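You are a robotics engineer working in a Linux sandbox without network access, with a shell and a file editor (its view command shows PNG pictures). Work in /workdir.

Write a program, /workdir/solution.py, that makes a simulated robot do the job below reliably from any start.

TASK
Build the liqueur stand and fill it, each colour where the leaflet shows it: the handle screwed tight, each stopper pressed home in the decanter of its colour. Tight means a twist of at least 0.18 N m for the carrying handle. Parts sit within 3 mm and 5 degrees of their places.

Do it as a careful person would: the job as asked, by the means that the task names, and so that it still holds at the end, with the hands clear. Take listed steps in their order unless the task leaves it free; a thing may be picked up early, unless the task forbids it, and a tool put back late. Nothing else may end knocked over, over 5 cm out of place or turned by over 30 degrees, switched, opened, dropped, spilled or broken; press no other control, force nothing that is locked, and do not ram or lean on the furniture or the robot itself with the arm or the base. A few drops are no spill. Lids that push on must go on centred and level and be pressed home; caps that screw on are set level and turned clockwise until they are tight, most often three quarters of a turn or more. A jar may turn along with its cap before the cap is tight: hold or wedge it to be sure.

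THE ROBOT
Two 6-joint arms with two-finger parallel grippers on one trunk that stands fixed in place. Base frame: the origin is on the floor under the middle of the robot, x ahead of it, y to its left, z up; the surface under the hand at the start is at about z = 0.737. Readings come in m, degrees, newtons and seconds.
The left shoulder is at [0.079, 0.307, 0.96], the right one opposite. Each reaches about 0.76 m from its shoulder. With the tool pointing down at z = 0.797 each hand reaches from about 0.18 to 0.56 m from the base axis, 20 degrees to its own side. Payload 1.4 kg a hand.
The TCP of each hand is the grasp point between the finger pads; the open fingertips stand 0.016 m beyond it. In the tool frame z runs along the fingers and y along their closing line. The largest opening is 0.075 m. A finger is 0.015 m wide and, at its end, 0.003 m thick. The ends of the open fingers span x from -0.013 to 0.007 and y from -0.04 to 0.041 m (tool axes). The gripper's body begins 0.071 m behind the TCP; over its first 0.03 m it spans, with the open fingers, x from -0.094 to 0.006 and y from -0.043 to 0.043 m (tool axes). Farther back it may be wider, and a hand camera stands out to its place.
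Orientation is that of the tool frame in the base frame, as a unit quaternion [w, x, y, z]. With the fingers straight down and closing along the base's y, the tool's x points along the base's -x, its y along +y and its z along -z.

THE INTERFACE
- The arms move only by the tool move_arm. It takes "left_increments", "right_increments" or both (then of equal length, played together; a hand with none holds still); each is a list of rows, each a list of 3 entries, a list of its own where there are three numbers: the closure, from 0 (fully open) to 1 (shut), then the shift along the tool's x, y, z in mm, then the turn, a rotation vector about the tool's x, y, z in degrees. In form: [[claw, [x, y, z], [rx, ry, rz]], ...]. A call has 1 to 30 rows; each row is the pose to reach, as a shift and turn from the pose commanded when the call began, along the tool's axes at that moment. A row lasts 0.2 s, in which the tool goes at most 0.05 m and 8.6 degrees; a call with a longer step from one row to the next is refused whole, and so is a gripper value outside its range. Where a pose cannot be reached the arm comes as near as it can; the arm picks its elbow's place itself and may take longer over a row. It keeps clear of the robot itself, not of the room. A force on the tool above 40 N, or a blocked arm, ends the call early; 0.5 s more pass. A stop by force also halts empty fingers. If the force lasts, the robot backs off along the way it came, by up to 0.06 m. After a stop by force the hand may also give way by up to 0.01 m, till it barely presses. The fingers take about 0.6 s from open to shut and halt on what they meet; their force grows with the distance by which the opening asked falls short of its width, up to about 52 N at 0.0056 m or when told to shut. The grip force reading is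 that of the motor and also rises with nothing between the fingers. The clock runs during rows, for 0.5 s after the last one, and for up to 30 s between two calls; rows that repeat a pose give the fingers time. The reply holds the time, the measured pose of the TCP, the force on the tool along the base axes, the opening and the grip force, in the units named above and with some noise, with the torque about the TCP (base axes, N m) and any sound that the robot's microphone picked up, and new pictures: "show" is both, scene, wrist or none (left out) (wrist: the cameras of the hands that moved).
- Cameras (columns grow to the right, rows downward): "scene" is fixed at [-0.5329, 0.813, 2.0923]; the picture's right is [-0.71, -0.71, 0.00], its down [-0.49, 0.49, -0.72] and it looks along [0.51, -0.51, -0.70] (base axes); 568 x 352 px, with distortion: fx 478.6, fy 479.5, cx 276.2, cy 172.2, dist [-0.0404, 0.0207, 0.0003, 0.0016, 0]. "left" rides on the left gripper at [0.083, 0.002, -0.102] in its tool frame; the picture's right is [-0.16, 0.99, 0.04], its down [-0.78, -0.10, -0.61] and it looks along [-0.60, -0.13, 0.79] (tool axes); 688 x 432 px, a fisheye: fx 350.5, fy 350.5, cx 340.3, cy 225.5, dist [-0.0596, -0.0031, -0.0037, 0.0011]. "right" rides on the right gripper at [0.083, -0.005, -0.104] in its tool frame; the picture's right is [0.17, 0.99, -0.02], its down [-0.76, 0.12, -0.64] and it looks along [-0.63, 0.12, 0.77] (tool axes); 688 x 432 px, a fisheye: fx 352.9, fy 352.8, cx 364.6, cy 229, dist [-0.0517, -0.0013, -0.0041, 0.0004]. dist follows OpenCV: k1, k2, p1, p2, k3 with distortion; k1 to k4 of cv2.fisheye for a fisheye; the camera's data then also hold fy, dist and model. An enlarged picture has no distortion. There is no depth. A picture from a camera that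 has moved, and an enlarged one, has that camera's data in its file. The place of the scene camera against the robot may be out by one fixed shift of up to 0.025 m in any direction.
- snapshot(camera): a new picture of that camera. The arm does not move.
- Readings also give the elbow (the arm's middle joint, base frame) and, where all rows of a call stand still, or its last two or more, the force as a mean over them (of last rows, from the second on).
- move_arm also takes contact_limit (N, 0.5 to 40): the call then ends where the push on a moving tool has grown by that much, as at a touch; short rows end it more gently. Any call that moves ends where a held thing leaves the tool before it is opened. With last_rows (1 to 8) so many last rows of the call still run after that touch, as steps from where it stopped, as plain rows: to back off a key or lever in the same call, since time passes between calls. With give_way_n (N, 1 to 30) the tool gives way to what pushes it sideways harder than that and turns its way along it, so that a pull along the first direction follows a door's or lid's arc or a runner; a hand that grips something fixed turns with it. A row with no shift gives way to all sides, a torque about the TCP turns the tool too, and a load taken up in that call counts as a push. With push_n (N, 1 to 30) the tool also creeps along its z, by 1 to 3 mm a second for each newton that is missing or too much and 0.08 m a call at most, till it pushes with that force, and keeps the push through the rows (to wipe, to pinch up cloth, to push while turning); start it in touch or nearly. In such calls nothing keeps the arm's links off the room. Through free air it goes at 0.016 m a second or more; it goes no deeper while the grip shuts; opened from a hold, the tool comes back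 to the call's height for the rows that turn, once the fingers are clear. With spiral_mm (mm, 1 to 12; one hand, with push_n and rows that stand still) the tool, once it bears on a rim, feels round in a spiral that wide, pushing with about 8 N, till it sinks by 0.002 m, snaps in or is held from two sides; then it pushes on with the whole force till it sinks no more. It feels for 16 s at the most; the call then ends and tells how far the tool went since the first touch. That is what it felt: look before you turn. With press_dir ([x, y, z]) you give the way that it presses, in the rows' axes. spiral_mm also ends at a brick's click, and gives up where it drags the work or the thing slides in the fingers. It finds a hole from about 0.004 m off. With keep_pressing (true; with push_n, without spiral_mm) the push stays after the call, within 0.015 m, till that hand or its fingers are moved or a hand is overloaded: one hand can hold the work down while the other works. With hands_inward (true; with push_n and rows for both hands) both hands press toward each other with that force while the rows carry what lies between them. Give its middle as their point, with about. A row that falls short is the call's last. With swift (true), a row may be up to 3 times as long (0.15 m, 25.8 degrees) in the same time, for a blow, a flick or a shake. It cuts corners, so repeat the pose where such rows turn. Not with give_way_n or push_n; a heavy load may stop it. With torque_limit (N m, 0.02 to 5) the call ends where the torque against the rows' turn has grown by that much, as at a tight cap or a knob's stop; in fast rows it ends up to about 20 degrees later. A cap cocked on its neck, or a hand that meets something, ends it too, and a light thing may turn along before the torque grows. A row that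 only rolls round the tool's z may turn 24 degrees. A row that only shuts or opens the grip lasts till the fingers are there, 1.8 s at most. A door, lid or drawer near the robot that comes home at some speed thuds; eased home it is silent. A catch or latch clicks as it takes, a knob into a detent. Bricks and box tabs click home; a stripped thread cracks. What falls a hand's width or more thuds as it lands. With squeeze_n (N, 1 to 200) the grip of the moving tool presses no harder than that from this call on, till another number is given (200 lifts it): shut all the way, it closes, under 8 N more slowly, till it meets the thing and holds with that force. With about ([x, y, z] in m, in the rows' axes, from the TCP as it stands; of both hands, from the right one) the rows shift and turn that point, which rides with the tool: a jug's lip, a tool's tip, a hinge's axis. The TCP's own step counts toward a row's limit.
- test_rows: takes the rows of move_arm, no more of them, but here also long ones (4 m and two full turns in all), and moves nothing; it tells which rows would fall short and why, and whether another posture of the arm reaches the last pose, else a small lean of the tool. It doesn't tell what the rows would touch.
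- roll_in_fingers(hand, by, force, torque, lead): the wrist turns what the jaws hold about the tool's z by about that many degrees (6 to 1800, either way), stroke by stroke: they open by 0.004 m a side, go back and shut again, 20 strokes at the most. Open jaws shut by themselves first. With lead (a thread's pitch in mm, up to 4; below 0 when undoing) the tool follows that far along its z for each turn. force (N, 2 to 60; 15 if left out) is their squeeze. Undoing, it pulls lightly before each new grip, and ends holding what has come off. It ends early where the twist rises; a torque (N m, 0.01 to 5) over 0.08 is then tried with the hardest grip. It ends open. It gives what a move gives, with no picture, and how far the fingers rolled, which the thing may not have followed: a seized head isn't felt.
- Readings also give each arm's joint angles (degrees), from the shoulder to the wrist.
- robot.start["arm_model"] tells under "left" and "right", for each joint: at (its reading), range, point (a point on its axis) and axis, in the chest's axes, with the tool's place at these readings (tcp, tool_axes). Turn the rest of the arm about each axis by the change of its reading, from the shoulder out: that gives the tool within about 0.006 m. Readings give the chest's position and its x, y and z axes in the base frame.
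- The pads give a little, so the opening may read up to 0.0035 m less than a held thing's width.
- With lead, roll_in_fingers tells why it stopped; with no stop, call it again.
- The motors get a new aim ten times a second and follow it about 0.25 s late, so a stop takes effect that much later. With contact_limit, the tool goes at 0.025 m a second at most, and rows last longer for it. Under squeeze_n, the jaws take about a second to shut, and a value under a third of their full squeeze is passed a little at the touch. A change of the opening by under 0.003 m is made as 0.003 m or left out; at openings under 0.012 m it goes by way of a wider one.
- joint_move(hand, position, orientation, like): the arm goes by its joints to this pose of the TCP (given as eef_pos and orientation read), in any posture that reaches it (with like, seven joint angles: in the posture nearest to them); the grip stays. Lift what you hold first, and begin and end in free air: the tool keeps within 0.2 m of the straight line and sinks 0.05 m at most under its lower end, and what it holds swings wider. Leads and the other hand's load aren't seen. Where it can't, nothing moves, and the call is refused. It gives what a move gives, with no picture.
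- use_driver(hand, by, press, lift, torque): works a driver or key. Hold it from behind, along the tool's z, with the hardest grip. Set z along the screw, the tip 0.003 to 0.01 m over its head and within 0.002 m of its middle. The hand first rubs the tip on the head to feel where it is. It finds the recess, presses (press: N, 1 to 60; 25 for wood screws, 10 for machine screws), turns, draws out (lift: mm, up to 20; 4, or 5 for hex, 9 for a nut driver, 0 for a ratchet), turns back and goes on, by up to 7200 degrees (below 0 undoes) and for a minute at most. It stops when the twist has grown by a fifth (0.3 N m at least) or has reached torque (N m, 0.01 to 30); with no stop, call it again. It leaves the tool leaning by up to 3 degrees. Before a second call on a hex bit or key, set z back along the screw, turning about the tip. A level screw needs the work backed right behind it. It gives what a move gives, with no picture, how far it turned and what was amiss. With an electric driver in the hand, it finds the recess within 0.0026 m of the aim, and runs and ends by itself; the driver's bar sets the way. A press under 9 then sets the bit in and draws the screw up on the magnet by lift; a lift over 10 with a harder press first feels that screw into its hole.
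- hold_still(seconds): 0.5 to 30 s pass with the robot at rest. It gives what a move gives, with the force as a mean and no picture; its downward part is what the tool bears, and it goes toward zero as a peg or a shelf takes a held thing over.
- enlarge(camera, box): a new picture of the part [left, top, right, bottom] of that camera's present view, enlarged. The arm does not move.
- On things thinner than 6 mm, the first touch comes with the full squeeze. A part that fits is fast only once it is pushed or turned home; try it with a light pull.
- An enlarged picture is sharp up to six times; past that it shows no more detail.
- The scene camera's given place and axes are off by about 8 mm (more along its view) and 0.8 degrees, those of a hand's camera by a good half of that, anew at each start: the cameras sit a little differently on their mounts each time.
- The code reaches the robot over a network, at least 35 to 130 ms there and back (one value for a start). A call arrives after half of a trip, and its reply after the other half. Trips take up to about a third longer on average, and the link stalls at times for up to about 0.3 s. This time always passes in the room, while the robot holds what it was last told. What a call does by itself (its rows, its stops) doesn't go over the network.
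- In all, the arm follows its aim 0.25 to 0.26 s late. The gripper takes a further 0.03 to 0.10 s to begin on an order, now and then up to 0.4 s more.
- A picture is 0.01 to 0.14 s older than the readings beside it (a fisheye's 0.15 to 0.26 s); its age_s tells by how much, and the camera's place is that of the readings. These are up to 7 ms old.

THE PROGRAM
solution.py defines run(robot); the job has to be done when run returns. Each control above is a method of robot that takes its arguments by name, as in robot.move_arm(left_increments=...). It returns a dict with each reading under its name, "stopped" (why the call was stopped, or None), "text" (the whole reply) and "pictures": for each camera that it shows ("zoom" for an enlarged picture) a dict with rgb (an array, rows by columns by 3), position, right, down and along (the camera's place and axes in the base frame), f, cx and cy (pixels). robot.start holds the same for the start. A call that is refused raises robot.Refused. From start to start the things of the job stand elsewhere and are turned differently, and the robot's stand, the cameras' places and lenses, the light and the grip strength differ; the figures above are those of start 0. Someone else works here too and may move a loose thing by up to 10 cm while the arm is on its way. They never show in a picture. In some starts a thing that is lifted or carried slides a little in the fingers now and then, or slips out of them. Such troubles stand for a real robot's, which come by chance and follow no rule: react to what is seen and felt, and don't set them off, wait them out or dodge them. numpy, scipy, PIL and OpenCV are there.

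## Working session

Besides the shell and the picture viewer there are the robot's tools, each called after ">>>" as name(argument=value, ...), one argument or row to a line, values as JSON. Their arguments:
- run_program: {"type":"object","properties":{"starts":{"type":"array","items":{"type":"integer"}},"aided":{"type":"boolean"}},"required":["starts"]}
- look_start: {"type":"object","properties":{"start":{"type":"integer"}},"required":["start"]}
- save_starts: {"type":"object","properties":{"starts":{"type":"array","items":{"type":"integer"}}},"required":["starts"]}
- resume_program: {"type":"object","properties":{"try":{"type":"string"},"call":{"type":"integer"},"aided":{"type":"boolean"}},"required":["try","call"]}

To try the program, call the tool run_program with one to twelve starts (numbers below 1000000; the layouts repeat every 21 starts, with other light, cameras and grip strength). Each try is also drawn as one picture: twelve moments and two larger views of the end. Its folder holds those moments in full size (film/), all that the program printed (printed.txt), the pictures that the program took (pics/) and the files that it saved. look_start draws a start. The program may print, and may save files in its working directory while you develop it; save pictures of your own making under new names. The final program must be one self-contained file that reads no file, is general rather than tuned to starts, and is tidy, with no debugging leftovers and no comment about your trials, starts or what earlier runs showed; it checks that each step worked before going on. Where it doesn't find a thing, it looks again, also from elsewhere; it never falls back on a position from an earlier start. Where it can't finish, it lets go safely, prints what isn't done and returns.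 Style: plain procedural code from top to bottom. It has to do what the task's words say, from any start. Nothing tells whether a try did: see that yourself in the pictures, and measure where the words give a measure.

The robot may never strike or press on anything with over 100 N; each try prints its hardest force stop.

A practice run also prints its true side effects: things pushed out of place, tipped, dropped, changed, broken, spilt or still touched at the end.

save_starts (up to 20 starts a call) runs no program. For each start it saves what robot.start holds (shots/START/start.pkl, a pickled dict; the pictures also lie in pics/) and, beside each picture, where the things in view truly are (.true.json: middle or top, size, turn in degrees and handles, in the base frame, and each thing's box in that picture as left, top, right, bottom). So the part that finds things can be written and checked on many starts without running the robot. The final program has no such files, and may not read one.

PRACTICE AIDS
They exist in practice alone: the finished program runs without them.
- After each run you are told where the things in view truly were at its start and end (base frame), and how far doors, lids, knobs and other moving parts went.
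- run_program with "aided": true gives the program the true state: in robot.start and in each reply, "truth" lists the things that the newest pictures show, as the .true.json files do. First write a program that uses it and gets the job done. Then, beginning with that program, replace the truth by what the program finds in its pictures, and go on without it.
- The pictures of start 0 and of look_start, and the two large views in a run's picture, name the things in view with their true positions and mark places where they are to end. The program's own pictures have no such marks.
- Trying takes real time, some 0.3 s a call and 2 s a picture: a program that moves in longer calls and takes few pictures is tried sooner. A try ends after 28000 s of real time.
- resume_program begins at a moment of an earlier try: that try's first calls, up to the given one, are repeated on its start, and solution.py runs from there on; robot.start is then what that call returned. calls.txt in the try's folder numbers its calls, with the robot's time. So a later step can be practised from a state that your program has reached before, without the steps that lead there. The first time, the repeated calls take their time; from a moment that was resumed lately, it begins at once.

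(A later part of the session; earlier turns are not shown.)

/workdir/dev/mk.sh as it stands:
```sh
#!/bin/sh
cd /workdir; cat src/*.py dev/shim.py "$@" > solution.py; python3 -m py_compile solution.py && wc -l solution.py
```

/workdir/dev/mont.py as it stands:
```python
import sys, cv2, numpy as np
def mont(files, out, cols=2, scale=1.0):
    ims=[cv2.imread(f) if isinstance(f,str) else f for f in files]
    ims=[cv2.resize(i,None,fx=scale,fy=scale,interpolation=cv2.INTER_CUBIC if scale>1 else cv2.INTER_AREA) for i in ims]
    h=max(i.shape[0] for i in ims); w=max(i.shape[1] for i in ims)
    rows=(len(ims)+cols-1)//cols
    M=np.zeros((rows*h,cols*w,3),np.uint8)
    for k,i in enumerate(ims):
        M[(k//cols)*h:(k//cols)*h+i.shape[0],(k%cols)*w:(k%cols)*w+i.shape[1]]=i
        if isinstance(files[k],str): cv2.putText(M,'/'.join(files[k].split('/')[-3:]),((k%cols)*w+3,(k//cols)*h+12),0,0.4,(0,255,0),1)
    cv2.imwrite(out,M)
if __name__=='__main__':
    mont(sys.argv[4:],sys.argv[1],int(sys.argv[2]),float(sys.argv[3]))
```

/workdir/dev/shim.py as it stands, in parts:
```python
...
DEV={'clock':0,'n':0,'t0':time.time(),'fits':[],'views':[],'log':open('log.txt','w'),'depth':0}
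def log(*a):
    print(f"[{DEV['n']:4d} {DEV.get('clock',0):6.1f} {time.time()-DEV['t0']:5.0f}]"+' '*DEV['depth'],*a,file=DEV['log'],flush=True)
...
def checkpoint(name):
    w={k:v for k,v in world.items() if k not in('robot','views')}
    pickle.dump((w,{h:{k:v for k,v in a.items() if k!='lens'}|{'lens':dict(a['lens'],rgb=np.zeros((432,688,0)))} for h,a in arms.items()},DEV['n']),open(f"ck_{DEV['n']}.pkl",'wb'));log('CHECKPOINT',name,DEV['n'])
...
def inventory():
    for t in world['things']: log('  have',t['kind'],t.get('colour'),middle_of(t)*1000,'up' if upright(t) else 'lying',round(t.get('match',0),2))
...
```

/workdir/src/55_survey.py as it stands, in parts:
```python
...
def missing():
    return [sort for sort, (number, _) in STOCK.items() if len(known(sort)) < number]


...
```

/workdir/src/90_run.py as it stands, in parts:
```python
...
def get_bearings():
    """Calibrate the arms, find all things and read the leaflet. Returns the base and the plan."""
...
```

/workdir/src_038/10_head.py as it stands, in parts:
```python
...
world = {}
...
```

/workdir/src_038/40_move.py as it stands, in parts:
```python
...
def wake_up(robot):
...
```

>>> run_program(
  starts=[441,443,444,446,447,450,452,454,456,458],
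)

```text
start 441: the program ran to its end; ended at 934 s after 623 calls; force stops 0; side effects: none; picture: runs/043_start441/film.png
truly, at the start (base frame, m): liqueur stand base middle [0.467, -0.036, 0.771], turned -89.0 degrees; brass pillar middle [0.402, 0.407, 0.761], turned -72.0 degrees; brass pillar middle [0.289, 0.084, 0.761], turned 51.0 degrees; brass pillar middle [0.328, 0.021, 0.761], turned -171.0 degrees; brass pillar middle [0.307, -0.105, 0.761], turned -133.0 degrees; gallery plate middle [0.509, 0.263, 0.76], turned 103.0 degrees; opaline glass middle [0.408, -0.342, 0.765], turned 113.0 degrees; opaline glass middle [0.365, -0.295, 0.765], turned 34.0 degrees; opaline glass middle [0.621, -0.451, 0.765], turned -155.0 degrees; opaline glass middle [0.332, -0.371, 0.765], turned -56.0 degrees; opaline glass middle [0.613, -0.141, 0.765], turned 146.0 degrees; opaline glass middle [0.32, -0.063, 0.765], turned -49.0 degrees; opaline decanter middle [0.699, -0.434, 0.796], turned 141.0 degrees; opaline decanter middle [0.598, -0.034, 0.796], turned 175.0 degrees; carrying handle middle [0.571, -0.555, 0.753], turned -87.0 degrees; stopper middle [0.283, 0.41, 0.75], turned -74.0 degrees
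truly, at the end (base frame, m): liqueur stand base middle [0.467, -0.036, 0.771], turned -89.0 degrees; brass pillar middle [0.398, 0.066, 0.772], turned 41.0 degrees; brass pillar middle [0.535, -0.137, 0.772], turned -107.0 degrees; brass pillar middle [0.4, -0.139, 0.772], turned 14.0 degrees; brass pillar middle [0.533, 0.068, 0.772], turned -67.0 degrees; gallery plate middle [0.467, -0.035, 0.789], turned 91.0 degrees; opaline glass middle [0.523, -0.033, 0.788], turned 82.0 degrees; opaline glass middle [0.523, -0.092, 0.788], turned -47.0 degrees; opaline glass middle [0.523, 0.023, 0.788], turned -179.0 degrees; opaline glass middle [0.412, -0.094, 0.788], turned -101.0 degrees; opaline glass middle [0.411, 0.023, 0.788], turned 171.0 degrees; opaline glass middle [0.412, -0.036, 0.788], turned 113.0 degrees; opaline decanter middle [0.465, 0.02, 0.819], turned 124.0 degrees; opaline decanter middle [0.468, -0.091, 0.819], turned -142.0 degrees; carrying handle middle [0.467, -0.036, 0.851], turned -113.0 degrees; stopper middle [0.465, 0.02, 0.882], turned 168.0 degrees
The stand is built and filled.

start 443: the program ran to its end; ended at 1134 s after 728 calls; force stops 0; side effects: none; picture: runs/043_start443/film.png
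truly, at the start (base frame, m): liqueur stand base middle [0.532, -0.204, 0.778], turned -93.0 degrees; brass pillar middle [0.335, -0.034, 0.768], turned -93.0 degrees; brass pillar middle [0.465, 0.188, 0.768], turned -163.0 degrees; brass pillar middle [0.337, 0.029, 0.768], turned -113.0 degrees; brass pillar middle [0.396, 0.23, 0.768], turned -55.0 degrees; gallery plate middle [0.58, 0.101, 0.767], turned -105.0 degrees; opaline glass middle [0.661, -0.248, 0.772], turned -156.0 degrees; opaline glass middle [0.336, -0.661, 0.772], turned -153.0 degrees; opaline glass middle [0.524, -0.498, 0.772], turned 78.0 degrees; opaline glass middle [0.606, -0.455, 0.772], turned 132.0 degrees; opaline glass middle [0.518, -0.429, 0.772], turned 174.0 degrees; opaline glass middle [0.37, -0.291, 0.772], turned 52.0 degrees; opaline decanter middle [0.328, -0.202, 0.804], turned 110.0 degrees; opaline decanter middle [0.605, -0.589, 0.804], turned -80.0 degrees; carrying handle middle [0.477, -0.671, 0.759], turned -148.0 degrees; stopper middle [0.44, -0.025, 0.755], turned -60.0 degrees
truly, at the end (base frame, m): liqueur stand base middle [0.529, -0.185, 0.778], turned -115.0 degrees; brass pillar middle [0.547, -0.313, 0.779], turned -100.0 degrees; brass pillar middle [0.639, -0.118, 0.779], turned 110.0 degrees; brass pillar middle [0.418, -0.252, 0.779], turned -10.0 degrees; brass pillar middle [0.51, -0.057, 0.779], turned -40.0 degrees; gallery plate middle [0.528, -0.185, 0.798], turned -115.0 degrees; opaline glass middle [0.607, -0.153, 0.796], turned 122.0 degrees; opaline glass middle [0.581, -0.211, 0.796], turned -107.0 degrees; opaline glass middle [0.556, -0.265, 0.796], turned 102.0 degrees; opaline glass middle [0.502, -0.105, 0.796], turned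 34.0 degrees; opaline glass middle [0.476, -0.159, 0.796], turned 48.0 degrees; opaline glass middle [0.45, -0.214, 0.796], turned -159.0 degrees; opaline decanter middle [0.553, -0.134, 0.829], turned 56.0 degrees; opaline decanter middle [0.504, -0.237, 0.829], turned -7.0 degrees; carrying handle middle [0.529, -0.185, 0.863], turned -144.0 degrees; stopper middle [0.553, -0.134, 0.895], turned 70.0 degrees
The pillar has slipped out of the fingers.
The glass has slipped out of the fingers.
The stand is built and filled.

start 444: the program ran to its end; ended at 325 s after 155 calls; force stops 0; side effects: none; picture: runs/043_start444/film.png
truly, at the start (base frame, m): liqueur stand base middle [0.505, -0.109, 0.782], turned -170.0 degrees; brass pillar middle [0.345, -0.062, 0.772], turned -50.0 degrees; brass pillar middle [0.282, -0.044, 0.772], turned -75.0 degrees; brass pillar middle [0.418, 0.431, 0.772], turned 99.0 degrees; brass pillar middle [0.504, 0.058, 0.772], turned 46.0 degrees; gallery plate middle [0.459, 0.294, 0.775], turned -86.0 degrees; opaline glass middle [0.597, -0.257, 0.776], turned 20.0 degrees; opaline glass middle [0.343, -0.396, 0.776], turned -3.0 degrees; opaline glass middle [0.383, -0.455, 0.776], turned -102.0 degrees; opaline glass middle [0.371, 0.031, 0.776], turned 3.0 degrees; opaline glass middle [0.415, -0.389, 0.776], turned 30.0 degrees; opaline glass middle [0.422, -0.256, 0.776], turned -105.0 degrees; opaline decanter middle [0.556, 0.079, 0.807], turned 95.0 degrees; opaline decanter middle [0.518, -0.267, 0.807], turned 83.0 degrees; carrying handle middle [0.679, -0.333, 0.764], turned -62.0 degrees; stopper middle [0.509, 0.125, 0.761], turned -50.0 degrees
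truly, at the end (base frame, m): liqueur stand base middle [0.505, -0.109, 0.782], turned -170.0 degrees; brass pillar middle [0.345, -0.062, 0.772], turned -50.0 degrees; brass pillar middle [0.282, -0.044, 0.772], turned -75.0 degrees; brass pillar middle [0.418, 0.431, 0.772], turned 99.0 degrees; brass pillar middle [0.504, 0.058, 0.772], turned 46.0 degrees; gallery plate middle [0.459, 0.294, 0.775], turned -86.0 degrees; opaline glass middle [0.597, -0.257, 0.776], turned 20.0 degrees; opaline glass middle [0.343, -0.396, 0.776], turned -3.0 degrees; opaline glass middle [0.383, -0.455, 0.776], turned -102.0 degrees; opaline glass middle [0.371, 0.031, 0.776], turned 3.0 degrees; opaline glass middle [0.415, -0.389, 0.776], turned 30.0 degrees; opaline glass middle [0.422, -0.256, 0.776], turned -105.0 degrees; opaline decanter middle [0.556, 0.079, 0.807], turned 95.0 degrees; opaline decanter middle [0.518, -0.267, 0.807], turned 83.0 degrees; carrying handle middle [0.679, -0.333, 0.764], turned -62.0 degrees; stopper middle [0.509, 0.125, 0.761], turned -50.0 degrees
Not done: finding the parts and reading the leaflet, and all that follows it.

start 446: the program ran to its end; ended at 1235 s after 765 calls; force stops 0; side effects: none; picture: runs/043_start446/film.png
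truly, at the start (base frame, m): liqueur stand base middle [0.545, 0.107, 0.775], turned -91.0 degrees; brass pillar middle [0.397, 0.122, 0.766], turned -39.0 degrees; brass pillar middle [0.714, 0.262, 0.766], turned 167.0 degrees; brass pillar middle [0.373, 0.159, 0.766], turned -9.0 degrees; brass pillar middle [0.344, 0.311, 0.766], turned 110.0 degrees; gallery plate middle [0.559, 0.413, 0.766], turned -92.0 degrees; opaline glass middle [0.51, -0.39, 0.769], turned -160.0 degrees; opaline glass middle [0.47, -0.166, 0.769], turned 41.0 degrees; opaline glass middle [0.414, -0.382, 0.769], turned 71.0 degrees; opaline glass middle [0.533, -0.145, 0.769], turned -1.0 degrees; opaline glass middle [0.637, -0.176, 0.769], turned 96.0 degrees; opaline glass middle [0.467, -0.271, 0.769], turned 134.0 degrees; opaline decanter middle [0.561, -0.27, 0.799], turned -154.0 degrees; opaline decanter middle [0.63, -0.36, 0.799], turned 6.0 degrees; carrying handle middle [0.668, -0.099, 0.758], turned 149.0 degrees; stopper middle [0.388, -0.04, 0.755], turned -13.0 degrees
truly, at the end (base frame, m): liqueur stand base middle [0.545, 0.107, 0.775], turned -91.0 degrees; brass pillar middle [0.611, 0.204, 0.776], turned 46.0 degrees; brass pillar middle [0.609, 0.008, 0.776], turned 147.0 degrees; brass pillar middle [0.48, 0.01, 0.776], turned 61.0 degrees; brass pillar middle [0.482, 0.206, 0.776], turned 7.0 degrees; gallery plate middle [0.546, 0.107, 0.793], turned -90.0 degrees; opaline glass middle [0.598, 0.053, 0.791], turned -149.0 degrees; opaline glass middle [0.598, 0.107, 0.791], turned -15.0 degrees; opaline glass middle [0.598, 0.162, 0.791], turned 24.0 degrees; opaline glass middle [0.494, 0.164, 0.791], turned 16.0 degrees; opaline glass middle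 [0.493, 0.052, 0.791], turned -126.0 degrees; opaline decanter middle [0.547, 0.16, 0.821], turned -180.0 degrees; opaline decanter middle [0.546, 0.055, 0.821], turned 56.0 degrees; carrying handle middle [0.545, 0.107, 0.852], turned -106.0 degrees; stopper middle [0.547, 0.16, 0.881], turned 87.0 degrees; peg holder middle [0.393, 0.36, 0.753], turned 93.0 degrees
The stand is built and filled.

start 447: the program ran to its end; ended at 1249 s after 775 calls; force stops 0; side effects: none; picture: runs/043_start447/film.png
truly, at the start (base frame, m): liqueur stand base middle [0.51, -0.08, 0.772], turned -96.0 degrees; brass pillar middle [0.471, 0.09, 0.763], turned 66.0 degrees; brass pillar middle [0.389, 0.039, 0.763], turned 65.0 degrees; brass pillar middle [0.459, 0.376, 0.763], turned 55.0 degrees; brass pillar middle [0.641, 0.08, 0.763], turned 31.0 degrees; gallery plate middle [0.598, 0.26, 0.762], turned -74.0 degrees; opaline glass middle [0.367, -0.446, 0.767], turned -50.0 degrees; opaline glass middle [0.5, -0.467, 0.767], turned -180.0 degrees; opaline glass middle [0.679, -0.12, 0.767], turned 102.0 degrees; opaline glass middle [0.572, -0.375, 0.767], turned -68.0 degrees; opaline glass middle [0.327, -0.115, 0.767], turned -130.0 degrees; opaline glass middle [0.514, -0.276, 0.767], turned 166.0 degrees; opaline decanter middle [0.35, -0.234, 0.798], turned 154.0 degrees; opaline decanter middle [0.689, -0.025, 0.798], turned -127.0 degrees; carrying handle middle [0.42, -0.368, 0.755], turned -32.0 degrees; stopper middle [0.374, -0.06, 0.751], turned 80.0 degrees
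truly, at the end (base frame, m): liqueur stand base middle [0.496, -0.067, 0.772], turned -83.0 degrees; brass pillar middle [0.576, -0.162, 0.774], turned -8.0 degrees; brass pillar middle [0.441, -0.178, 0.774], turned 51.0 degrees; brass pillar middle [0.416, 0.027, 0.774], turned -129.0 degrees; gallery plate middle [0.496, -0.068, 0.791], turned -83.0 degrees; opaline glass middle [0.551, -0.06, 0.79], turned -31.0 degrees; opaline glass middle [0.559, -0.118, 0.79], turned -135.0 degrees; opaline glass middle [0.546, -0.004, 0.79], turned 53.0 degrees; opaline glass middle [0.434, -0.018, 0.79], turned -17.0 degrees; opaline glass middle [0.441, -0.075, 0.79], turned -104.0 degrees; opaline glass middle [0.447, -0.132, 0.79], turned 26.0 degrees; opaline decanter middle [0.489, -0.014, 0.821], turned 157.0 degrees; opaline decanter middle [0.504, -0.123, 0.821], turned -64.0 degrees; carrying handle middle [0.496, -0.067, 0.853], turned 108.0 degrees; stopper middle [0.489, -0.014, 0.884], turned 170.0 degrees; stopper middle [0.504, -0.123, 0.884], turned 164.0 degrees
The stand is built and filled.

start 450: the program ran to its end; ended at 1060 s after 677 calls; force stops 0; side effects: none; picture: runs/043_start450/film.png
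truly, at the start (base frame, m): liqueur stand base middle [0.507, -0.068, 0.772], turned -82.0 degrees; brass pillar middle [0.367, 0.012, 0.763], turned -108.0 degrees; brass pillar middle [0.507, 0.24, 0.763], turned -75.0 degrees; brass pillar middle [0.37, -0.078, 0.763], turned 170.0 degrees; brass pillar middle [0.467, 0.103, 0.763], turned -156.0 degrees; gallery plate middle [0.639, 0.209, 0.763], turned 54.0 degrees; opaline glass middle [0.565, -0.349, 0.766], turned -133.0 degrees; opaline glass middle [0.444, -0.455, 0.766], turned 100.0 degrees; opaline glass middle [0.693, -0.401, 0.766], turned 171.0 degrees; opaline glass middle [0.369, -0.276, 0.766], turned 69.0 degrees; opaline glass middle [0.469, -0.388, 0.766], turned -109.0 degrees; opaline glass middle [0.692, -0.254, 0.766], turned -143.0 degrees; opaline decanter middle [0.598, -0.249, 0.797], turned -118.0 degrees; opaline decanter middle [0.679, -0.537, 0.797], turned 3.0 degrees; carrying handle middle [0.528, -0.422, 0.755], turned 103.0 degrees; stopper middle [0.343, 0.356, 0.751], turned -152.0 degrees
truly, at the end (base frame, m): liqueur stand base middle [0.504, -0.068, 0.772], turned -84.0 degrees; brass pillar middle [0.581, -0.161, 0.773], turned 166.0 degrees; brass pillar middle [0.56, 0.04, 0.773], turned -141.0 degrees; brass pillar middle [0.448, -0.175, 0.773], turned -19.0 degrees; brass pillar middle [0.428, 0.026, 0.773], turned 9.0 degrees; gallery plate middle [0.505, -0.068, 0.79], turned 96.0 degrees; opaline glass middle [0.565, -0.119, 0.789], turned -122.0 degrees; opaline glass middle [0.559, -0.061, 0.789], turned 131.0 degrees; opaline glass middle [0.554, -0.006, 0.789], turned 167.0 degrees; opaline glass middle [0.451, -0.074, 0.789], turned -124.0 degrees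; opaline glass middle [0.456, -0.13, 0.789], turned -63.0 degrees; opaline glass middle [0.445, -0.016, 0.789], turned 168.0 degrees; opaline decanter middle [0.5, -0.014, 0.819], turned -167.0 degrees; opaline decanter middle [0.511, -0.122, 0.819], turned 79.0 degrees; carrying handle middle [0.504, -0.068, 0.851], turned -83.0 degrees; stopper middle [0.5, -0.014, 0.881], turned 118.0 degrees
The stand is built and filled.

start 452: the program ran to its end; ended at 997 s after 661 calls; force stops 0; side effects: none; picture: runs/043_start452/film.png
truly, at the start (base frame, m): liqueur stand base middle [0.476, 0.33, 0.77], turned 36.0 degrees; brass pillar middle [0.276, 0.536, 0.761], turned 169.0 degrees; brass pillar middle [0.389, 0.588, 0.761], turned 20.0 degrees; brass pillar middle [0.275, 0.603, 0.761], turned -124.0 degrees; brass pillar middle [0.289, 0.488, 0.761], turned 119.0 degrees; gallery plate middle [0.517, 0.701, 0.761], turned 75.0 degrees; opaline glass middle [0.686, -0.041, 0.765], turned 147.0 degrees; opaline glass middle [0.654, 0.013, 0.765], turned -68.0 degrees; opaline glass middle [0.648, 0.113, 0.765], turned 101.0 degrees; opaline glass middle [0.343, -0.065, 0.765], turned -47.0 degrees; opaline glass middle [0.451, -0.081, 0.765], turned -39.0 degrees; opaline glass middle [0.374, 0.163, 0.765], turned -80.0 degrees; opaline decanter middle [0.365, 0.059, 0.796], turned 97.0 degrees; opaline decanter middle [0.59, 0.095, 0.796], turned 165.0 degrees; carrying handle middle [0.405, 0.0, 0.753], turned 2.0 degrees; stopper middle [0.374, 0.689, 0.749], turned -87.0 degrees
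truly, at the end (base frame, m): liqueur stand base middle [0.476, 0.33, 0.77], turned 36.0 degrees; brass pillar middle [0.434, 0.214, 0.772], turned -129.0 degrees; brass pillar middle [0.353, 0.323, 0.772], turned -38.0 degrees; brass pillar middle [0.599, 0.336, 0.772], turned -132.0 degrees; brass pillar middle [0.518, 0.445, 0.772], turned -160.0 degrees; gallery plate middle [0.476, 0.329, 0.789], turned 36.0 degrees; opaline glass middle [0.444, 0.373, 0.788], turned 146.0 degrees; opaline glass middle [0.397, 0.34, 0.788], turned -9.0 degrees; opaline glass middle [0.49, 0.408, 0.788], turned 150.0 degrees; opaline glass middle [0.463, 0.249, 0.788], turned 35.0 degrees; opaline glass middle [0.555, 0.318, 0.788], turned -87.0 degrees; opaline glass middle [0.509, 0.284, 0.788], turned 117.0 degrees; opaline decanter middle [0.433, 0.296, 0.819], turned 122.0 degrees; opaline decanter middle [0.52, 0.362, 0.819], turned 60.0 degrees; carrying handle middle [0.476, 0.33, 0.851], turned 176.0 degrees; stopper middle [0.433, 0.296, 0.882], turned -121.0 degrees
The decanter has slipped out of the fingers.
The stand is built and filled.

start 454: the program ran to its end; ended at 982 s after 652 calls; force stops 0; side effects: none; picture: runs/043_start454/film.png
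truly, at the start (base frame, m): liqueur stand base middle [0.459, -0.052, 0.779], turned -87.0 degrees; brass pillar middle [0.378, 0.288, 0.769], turned -135.0 degrees; brass pillar middle [0.337, -0.077, 0.769], turned -4.0 degrees; brass pillar middle [0.395, 0.157, 0.769], turned 170.0 degrees; brass pillar middle [0.307, -0.031, 0.769], turned -115.0 degrees; gallery plate middle [0.524, 0.226, 0.767], turned 85.0 degrees; opaline glass middle [0.505, -0.221, 0.773], turned -74.0 degrees; opaline glass middle [0.34, -0.32, 0.773], turned -25.0 degrees; opaline glass middle [0.613, -0.139, 0.773], turned -25.0 degrees; opaline glass middle [0.636, -0.229, 0.773], turned 162.0 degrees; opaline glass middle [0.382, -0.495, 0.773], turned 99.0 degrees; opaline glass middle [0.349, -0.24, 0.773], turned 75.0 degrees; opaline decanter middle [0.681, -0.35, 0.807], turned -149.0 degrees; opaline decanter middle [0.624, 0.003, 0.807], turned -97.0 degrees; carrying handle middle [0.433, -0.356, 0.76], turned 138.0 degrees; stopper middle [0.381, 0.317, 0.755], turned -33.0 degrees
truly, at the end (base frame, m): liqueur stand base middle [0.459, -0.052, 0.779], turned -87.0 degrees; brass pillar middle [0.381, 0.056, 0.781], turned 171.0 degrees; brass pillar middle [0.391, -0.166, 0.781], turned -57.0 degrees; brass pillar middle [0.527, 0.063, 0.781], turned 131.0 degrees; brass pillar middle [0.538, -0.159, 0.781], turned -130.0 degrees; gallery plate middle [0.459, -0.051, 0.799], turned 93.0 degrees; opaline glass middle [0.523, -0.11, 0.798], turned -64.0 degrees; opaline glass middle [0.519, -0.049, 0.798], turned -35.0 degrees; opaline glass middle [0.515, 0.016, 0.798], turned -18.0 degrees; opaline glass middle [0.395, 0.01, 0.798], turned -135.0 degrees;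 opaline glass middle [0.399, -0.054, 0.798], turned -176.0 degrees; opaline glass middle [0.401, -0.116, 0.798], turned 1.0 degrees; opaline decanter middle [0.457, 0.008, 0.831], turned -156.0 degrees; opaline decanter middle [0.462, -0.11, 0.831], turned -68.0 degrees; carrying handle middle [0.459, -0.052, 0.866], turned -82.0 degrees; stopper middle [0.457, 0.008, 0.9], turned 45.0 degrees
The stand is built and filled.

start 456: the program ran to its end; ended at 1109 s after 738 calls; force stops 0; side effects: none; picture: runs/043_start456/film.png
truly, at the start (base frame, m): liqueur stand base middle [0.546, -0.078, 0.773], turned -87.0 degrees; brass pillar middle [0.48, 0.22, 0.763], turned -88.0 degrees; brass pillar middle [0.357, 0.294, 0.763], turned 100.0 degrees; brass pillar middle [0.359, 0.361, 0.763], turned -43.0 degrees; brass pillar middle [0.553, 0.088, 0.763], turned -85.0 degrees; gallery plate middle [0.625, 0.257, 0.764], turned -84.0 degrees; opaline glass middle [0.41, 0.025, 0.767], turned -15.0 degrees; opaline glass middle [0.653, -0.262, 0.767], turned -24.0 degrees; opaline glass middle [0.6, -0.34, 0.767], turned 180.0 degrees; opaline glass middle [0.41, -0.143, 0.767], turned 101.0 degrees; opaline glass middle [0.756, -0.359, 0.767], turned 64.0 degrees; opaline glass middle [0.526, -0.408, 0.767], turned 7.0 degrees; opaline decanter middle [0.732, -0.132, 0.797], turned 23.0 degrees; opaline decanter middle [0.516, -0.255, 0.797], turned -88.0 degrees; carrying handle middle [0.403, -0.378, 0.756], turned -92.0 degrees; stopper middle [0.466, 0.324, 0.752], turned -64.0 degrees
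truly, at the end (base frame, m): liqueur stand base middle [0.517, -0.059, 0.773], turned -91.0 degrees; brass pillar middle [0.449, -0.158, 0.774], turned -84.0 degrees; brass pillar middle [0.585, 0.04, 0.774], turned 147.0 degrees; brass pillar middle [0.453, 0.042, 0.774], turned 126.0 degrees; brass pillar middle [0.581, -0.16, 0.774], turned -166.0 degrees; gallery plate middle [0.518, -0.058, 0.791], turned -91.0 degrees; opaline glass middle [0.573, -0.058, 0.79], turned -55.0 degrees; opaline glass middle [0.574, -0.002, 0.79], turned -68.0 degrees; opaline glass middle [0.57, -0.115, 0.79], turned -159.0 degrees; opaline glass middle [0.464, -0.001, 0.79], turned 140.0 degrees; opaline glass middle [0.464, -0.057, 0.79], turned 63.0 degrees; opaline glass middle [0.464, -0.114, 0.79], turned 44.0 degrees; opaline decanter middle [0.52, -0.004, 0.82], turned -17.0 degrees; opaline decanter middle [0.517, -0.111, 0.82], turned -3.0 degrees; carrying handle middle [0.517, -0.059, 0.851], turned -29.0 degrees; stopper middle [0.52, -0.004, 0.881], turned -178.0 degrees
The stand is built and filled.

start 458: the program ran to its end; ended at 306 s after 150 calls; force stops 0; side effects: none; picture: runs/043_start458/film.png
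truly, at the start (base frame, m): liqueur stand base middle [0.639, 0.03, 0.764], turned -97.0 degrees; brass pillar middle [0.453, 0.327, 0.756], turned 146.0 degrees; brass pillar middle [0.462, 0.134, 0.756], turned 107.0 degrees; brass pillar middle [0.531, 0.141, 0.756], turned -17.0 degrees; brass pillar middle [0.485, 0.01, 0.756], turned 177.0 degrees; gallery plate middle [0.693, 0.285, 0.756], turned -107.0 degrees; opaline glass middle [0.447, 0.087, 0.759], turned 73.0 degrees; opaline glass middle [0.458, -0.088, 0.759], turned -107.0 degrees; opaline glass middle [0.403, -0.183, 0.759], turned -59.0 degrees; opaline glass middle [0.481, -0.037, 0.759], turned -77.0 degrees; opaline glass middle [0.666, -0.247, 0.759], turned 53.0 degrees; opaline glass middle [0.565, -0.156, 0.759], turned 82.0 degrees; opaline decanter middle [0.747, -0.408, 0.788], turned -9.0 degrees; opaline decanter middle [0.672, -0.16, 0.788], turned 133.0 degrees; carrying handle middle [0.535, -0.365, 0.748], turned -35.0 degrees; stopper middle [0.469, 0.39, 0.744], turned -119.0 degrees
truly, at the end (base frame, m): liqueur stand base middle [0.639, 0.03, 0.764], turned -97.0 degrees; brass pillar middle [0.453, 0.327, 0.756], turned 146.0 degrees; brass pillar middle [0.462, 0.134, 0.756], turned 107.0 degrees; brass pillar middle [0.531, 0.141, 0.756], turned -17.0 degrees; brass pillar middle [0.485, 0.01, 0.756], turned 177.0 degrees; gallery plate middle [0.693, 0.285, 0.756], turned -107.0 degrees; opaline glass middle [0.447, 0.087, 0.759], turned 73.0 degrees; opaline glass middle [0.458, -0.088, 0.759], turned -107.0 degrees; opaline glass middle [0.403, -0.183, 0.759], turned -59.0 degrees; opaline glass middle [0.481, -0.037, 0.759], turned -77.0 degrees; opaline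 glass middle [0.666, -0.247, 0.759], turned 53.0 degrees; opaline glass middle [0.565, -0.156, 0.759], turned 82.0 degrees; opaline decanter middle [0.747, -0.408, 0.788], turned -9.0 degrees; opaline decanter middle [0.672, -0.16, 0.788], turned 133.0 degrees; carrying handle middle [0.535, -0.365, 0.748], turned -35.0 degrees; stopper middle [0.469, 0.39, 0.744], turned -119.0 degrees
Not done: finding the parts and reading the leaflet, and all that follows it.
```

```bash
cd /workdir/dev; python3 plans.py 043 441 443 446 447 450 452 454 456; python3 col.py 043 441:.467,-.036,.771,-89 443:.529,-.185,.778,-115 446:.545,.107,.775,-91 447:.496,-.067,.772,-83 450:.504,-.068,.772,-84 452:.476,.33,.77,36 454:.459,-.052,.779,-87 456:.517,-.059,.773,-91
cat > xb.py <<'EOF'
def main(robot):
    wake_up(robot);base,plan=get_bearings();inventory();log(plan,'missing',missing(),world['scale'],world['table']);checkpoint('bearings');print('missing',missing(),'calls',DEV['n'])
EOF
./mk.sh dev/xb.py; sed -n 1,52p shim.py | cut -c1-220; tail -12 shim.py | cut -c1-200
```

```text
2552 solution.py
# ======== dev instrumentation
import time, pickle, os, sys, traceback
np.set_printoptions(precision=2,suppress=True,linewidth=220)
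DEV={'clock':0,'n':0,'t0':time.time(),'fits':[],'views':[],'log':open('log.txt','w'),'depth':0}
def log(*a):
    print(f"[{DEV['n']:4d} {DEV.get('clock',0):6.1f} {time.time()-DEV['t0']:5.0f}]"+' '*DEV['depth'],*a,file=DEV['log'],flush=True)
class Spy:
    def __init__(s,robot): s.r=robot;s.start=robot.start;s.Refused=robot.Refused
    def __getattr__(s,name):
        def f(**k):
            r=getattr(s.r,name)(**k);DEV['n']+=1;DEV['clock']=r.get('clock',DEV.get('clock',0));DEV['r']=r
            if r.get('truth'): DEV['truth']=r['truth']
            if r.get('stopped') or 'sound' in r.get('text','').lower() or 'heard' in r.get('text','').lower() or set(k)&{'push_n','torque_limit','contact_limit'}:
                log('REPLY',{a:b for a,b in k.items() if 'incr' not in a},' / '.join(l for l in r['text'].split('\n') if not l.startswith(('left_','right_','chest','clock')))[:500])
            return r
        return f
def _short(x):
    if isinstance(x,dict): return x.get('kind','view' if 'rgb' in x else 'dict')+(str(x.get('colour') or '')) if 'count' not in x else f"match {x['match']:.2f}/{x['count']}"
    if isinstance(x,np.ndarray): return str(x[:3,3]*1000) if x.shape==(4,4) else str(x) if x.size<8 else f'arr{x.shape}'
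    if isinstance(x,float): return f'{x:.4g}'
    if isinstance(x,(list,tuple)): return '('+','.join(_short(y) for y in x[:8])+')'
    return str(x)[:60]
def trace(*names):
    for name in names:
        if name not in globals(): continue
        def w(*a,_f=globals()[name],_n=name,**k):
            log('>',_n,*map(_short,a));DEV['depth']+=1;t=time.process_time()
            try: r=_f(*a,**k)
            finally: DEV['depth']-=1
            log('<',_n,_short(r),f'cpu {time.process_time()-t:.1f}');return r
        globals()[name]=w
_look,_fit,_glide,_adjust=look,fit,glide,adjust_arms
def bare(t): return {k:v for k,v in t.items() if k in('kind','T','box','rough','colour','opening','mounted')}
def look(hand,*a,**k):
    v=_look(hand,*a,**k)
    if v: v['n']=DEV['n'];DEV['views'].append(dict({k:x for k,x in v.items() if k not in('rgb','cache')},by=sys._getframe(1).f_code.co_name,scale=world['scale'],table=world['table'],things=[bare(t) for t in world['things
    return v
def fit(view,thing,*a,**k):
    f=_fit(view,thing,*a,**k)
    if f:
        fr=sys._getframe(1)
        while fr.f_code.co_name in('best_fit','close_fit','slab_fit','resting_fit','<genexpr>','<listcomp>','w','best_of'): fr=fr.f_back
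        c=f['centre'];d=((f['T']@c)[:3,3]-(thing['T']@c)[:3,3])*1000
        DEV['fits'].append(dict(n=view['n'],kind=thing['kind'],T0=thing['T'],T=f['T'],X=f['X'],match=f['match'],by=fr.f_code.co_name,pix=project(view,to_world(f['X'],seen_outline(view,thing,f['X'],7)[0])).astype(np.float
        if DEV.get('fitlog',1) and fr.f_code.co_name not in('scan','discover'): log('  fit',fr.f_code.co_name,thing['kind'],f"{f['match']:.2f}/{f['count']}",'d',d,'axis',np.degrees(f['T'][:3,2]),'foot',(f['T'][:3,3]-[0,0
    return f
def glide(hand,T,*a,**k):
    T0=tool_pose(hand);r=_glide(hand,T,*a,**k);N=tool_pose(hand)
    log('  glide',hand[0],(T[:3,3]-T0[:3,3])*1000,'miss',(N[:3,3]-T[:3,3])*1000,np.degrees(turn_vector(N[:3,:3]@T[:3,:3].T)),'F',arms[hand]['force'],arms[hand]['torque'],'w',round(arms[hand]['width']*1000,1),r or '')
    return r
def adjust_arms():
    m=_adjust();log('  adjust',m[-12:].round(1),round(world['scale']*244,1),round(world['table'],4));return m
    checkpoint('move '+m['thing']['kind']);log('MOVE',m['thing']['kind'],round(m['cost'],2),m['hand'],m['to']['host']['kind'] if 'to' in m else f"SHOVE {m['push']*1000}",_short(m['tool']),m['tool'][:3
trace('find_base','calibrate','pick','lead_in','sits_in','forget','take_stock','scan','read_plan','find_front','set_aside','bring','screw_in','press_home','make_room','fetch_early','handy_pose','sink'
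_travel=travel
def travel(h,q):
    t=time.process_time();r=_travel(h,q)
    if not r or time.process_time()-t>5: log('  TRAVEL',h,r,f'cpu {time.process_time()-t:.0f}')
    return r
_run=run
def run(robot):
    try: main(Spy(robot))
    except Exception: log(traceback.format_exc());print('CRASH',traceback.format_exc().strip().split('\n')[-1])
    finally: finish()
```

View /workdir/v/b.png

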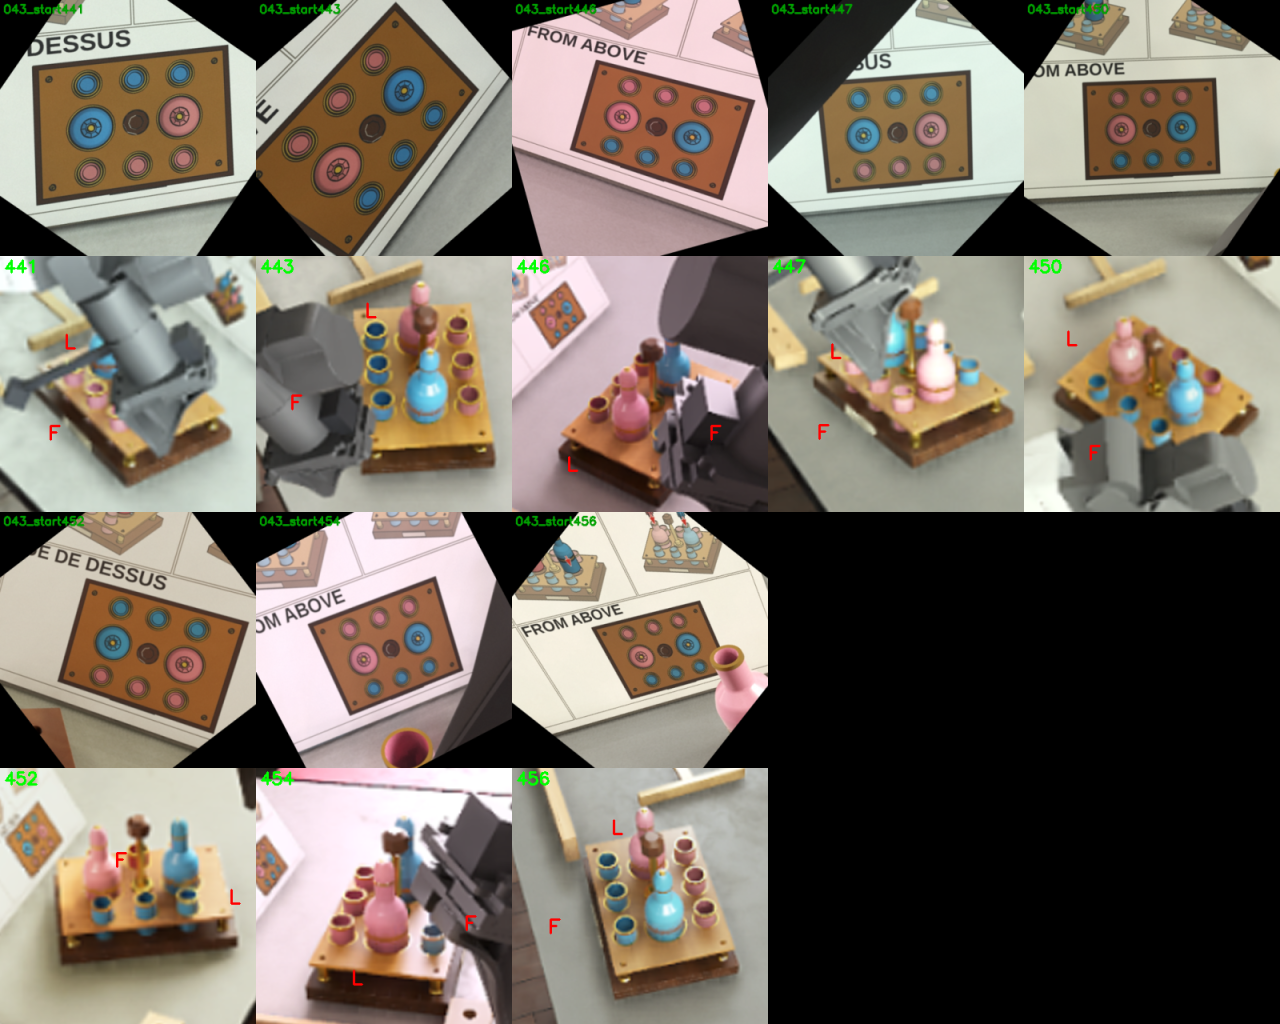

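>>> run_program(
  starts=[444,458],
)

```text
start 444: the program ran to its end; ended at 190 s after 102 calls; force stops 0; side effects: none; picture: runs/044_start444/film.png
truly, at the start (base frame, m): liqueur stand base middle [0.505, -0.109, 0.782], turned -170.0 degrees; brass pillar middle [0.345, -0.062, 0.772], turned -50.0 degrees; brass pillar middle [0.282, -0.044, 0.772], turned -75.0 degrees; brass pillar middle [0.418, 0.431, 0.772], turned 99.0 degrees; brass pillar middle [0.504, 0.058, 0.772], turned 46.0 degrees; gallery plate middle [0.459, 0.294, 0.775], turned -86.0 degrees; opaline glass middle [0.597, -0.257, 0.776], turned 20.0 degrees; opaline glass middle [0.343, -0.396, 0.776], turned -3.0 degrees; opaline glass middle [0.383, -0.455, 0.776], turned -102.0 degrees; opaline glass middle [0.371, 0.031, 0.776], turned 3.0 degrees; opaline glass middle [0.415, -0.389, 0.776], turned 30.0 degrees; opaline glass middle [0.422, -0.256, 0.776], turned -105.0 degrees; opaline decanter middle [0.556, 0.079, 0.807], turned 95.0 degrees; opaline decanter middle [0.518, -0.267, 0.807], turned 83.0 degrees; carrying handle middle [0.679, -0.333, 0.764], turned -62.0 degrees; stopper middle [0.509, 0.125, 0.761], turned -50.0 degrees
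truly, at the end (base frame, m): liqueur stand base middle [0.505, -0.109, 0.782], turned -170.0 degrees; brass pillar middle [0.345, -0.062, 0.772], turned -50.0 degrees; brass pillar middle [0.282, -0.044, 0.772], turned -75.0 degrees; brass pillar middle [0.418, 0.431, 0.772], turned 99.0 degrees; brass pillar middle [0.504, 0.058, 0.772], turned 46.0 degrees; gallery plate middle [0.459, 0.294, 0.775], turned -86.0 degrees; opaline glass middle [0.597, -0.257, 0.776], turned 20.0 degrees; opaline glass middle [0.343, -0.396, 0.776], turned -3.0 degrees; opaline glass middle [0.383, -0.455, 0.776], turned -102.0 degrees; opaline glass middle [0.371, 0.031, 0.776], turned 3.0 degrees; opaline glass middle [0.415, -0.389, 0.776], turned 30.0 degrees; opaline glass middle [0.422, -0.256, 0.776], turned -105.0 degrees; opaline decanter middle [0.556, 0.079, 0.807], turned 95.0 degrees; opaline decanter middle [0.518, -0.267, 0.807], turned 83.0 degrees; carrying handle middle [0.679, -0.333, 0.764], turned -62.0 degrees; stopper middle [0.509, 0.125, 0.761], turned -50.0 degrees
missing [] calls 102

start 458: the program ran to its end; ended at 349 s after 149 calls; force stops 0; side effects: none; picture: runs/044_start458/film.png
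truly, at the start (base frame, m): liqueur stand base middle [0.639, 0.03, 0.764], turned -97.0 degrees; brass pillar middle [0.453, 0.327, 0.756], turned 146.0 degrees; brass pillar middle [0.462, 0.134, 0.756], turned 107.0 degrees; brass pillar middle [0.531, 0.141, 0.756], turned -17.0 degrees; brass pillar middle [0.485, 0.01, 0.756], turned 177.0 degrees; gallery plate middle [0.693, 0.285, 0.756], turned -107.0 degrees; opaline glass middle [0.447, 0.087, 0.759], turned 73.0 degrees; opaline glass middle [0.458, -0.088, 0.759], turned -107.0 degrees; opaline glass middle [0.403, -0.183, 0.759], turned -59.0 degrees; opaline glass middle [0.481, -0.037, 0.759], turned -77.0 degrees; opaline glass middle [0.666, -0.247, 0.759], turned 53.0 degrees; opaline glass middle [0.565, -0.156, 0.759], turned 82.0 degrees; opaline decanter middle [0.747, -0.408, 0.788], turned -9.0 degrees; opaline decanter middle [0.672, -0.16, 0.788], turned 133.0 degrees; carrying handle middle [0.535, -0.365, 0.748], turned -35.0 degrees; stopper middle [0.469, 0.39, 0.744], turned -119.0 degrees
truly, at the end (base frame, m): liqueur stand base middle [0.639, 0.03, 0.764], turned -97.0 degrees; brass pillar middle [0.453, 0.327, 0.756], turned 146.0 degrees; brass pillar middle [0.462, 0.134, 0.756], turned 107.0 degrees; brass pillar middle [0.531, 0.141, 0.756], turned -17.0 degrees; brass pillar middle [0.485, 0.01, 0.756], turned 177.0 degrees; gallery plate middle [0.693, 0.285, 0.756], turned -107.0 degrees; opaline glass middle [0.447, 0.087, 0.759], turned 73.0 degrees; opaline glass middle [0.458, -0.088, 0.759], turned -107.0 degrees; opaline glass middle [0.403, -0.183, 0.759], turned -59.0 degrees; opaline glass middle [0.481, -0.037, 0.759], turned -77.0 degrees; opaline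 glass middle [0.666, -0.247, 0.759], turned 53.0 degrees; opaline glass middle [0.565, -0.156, 0.759], turned 82.0 degrees; opaline decanter middle [0.747, -0.408, 0.788], turned -9.0 degrees; opaline decanter middle [0.672, -0.16, 0.788], turned 133.0 degrees; carrying handle middle [0.535, -0.365, 0.748], turned -35.0 degrees; stopper middle [0.469, 0.39, 0.744], turned -119.0 degrees
missing ['rack', 'stopper'] calls 149
```

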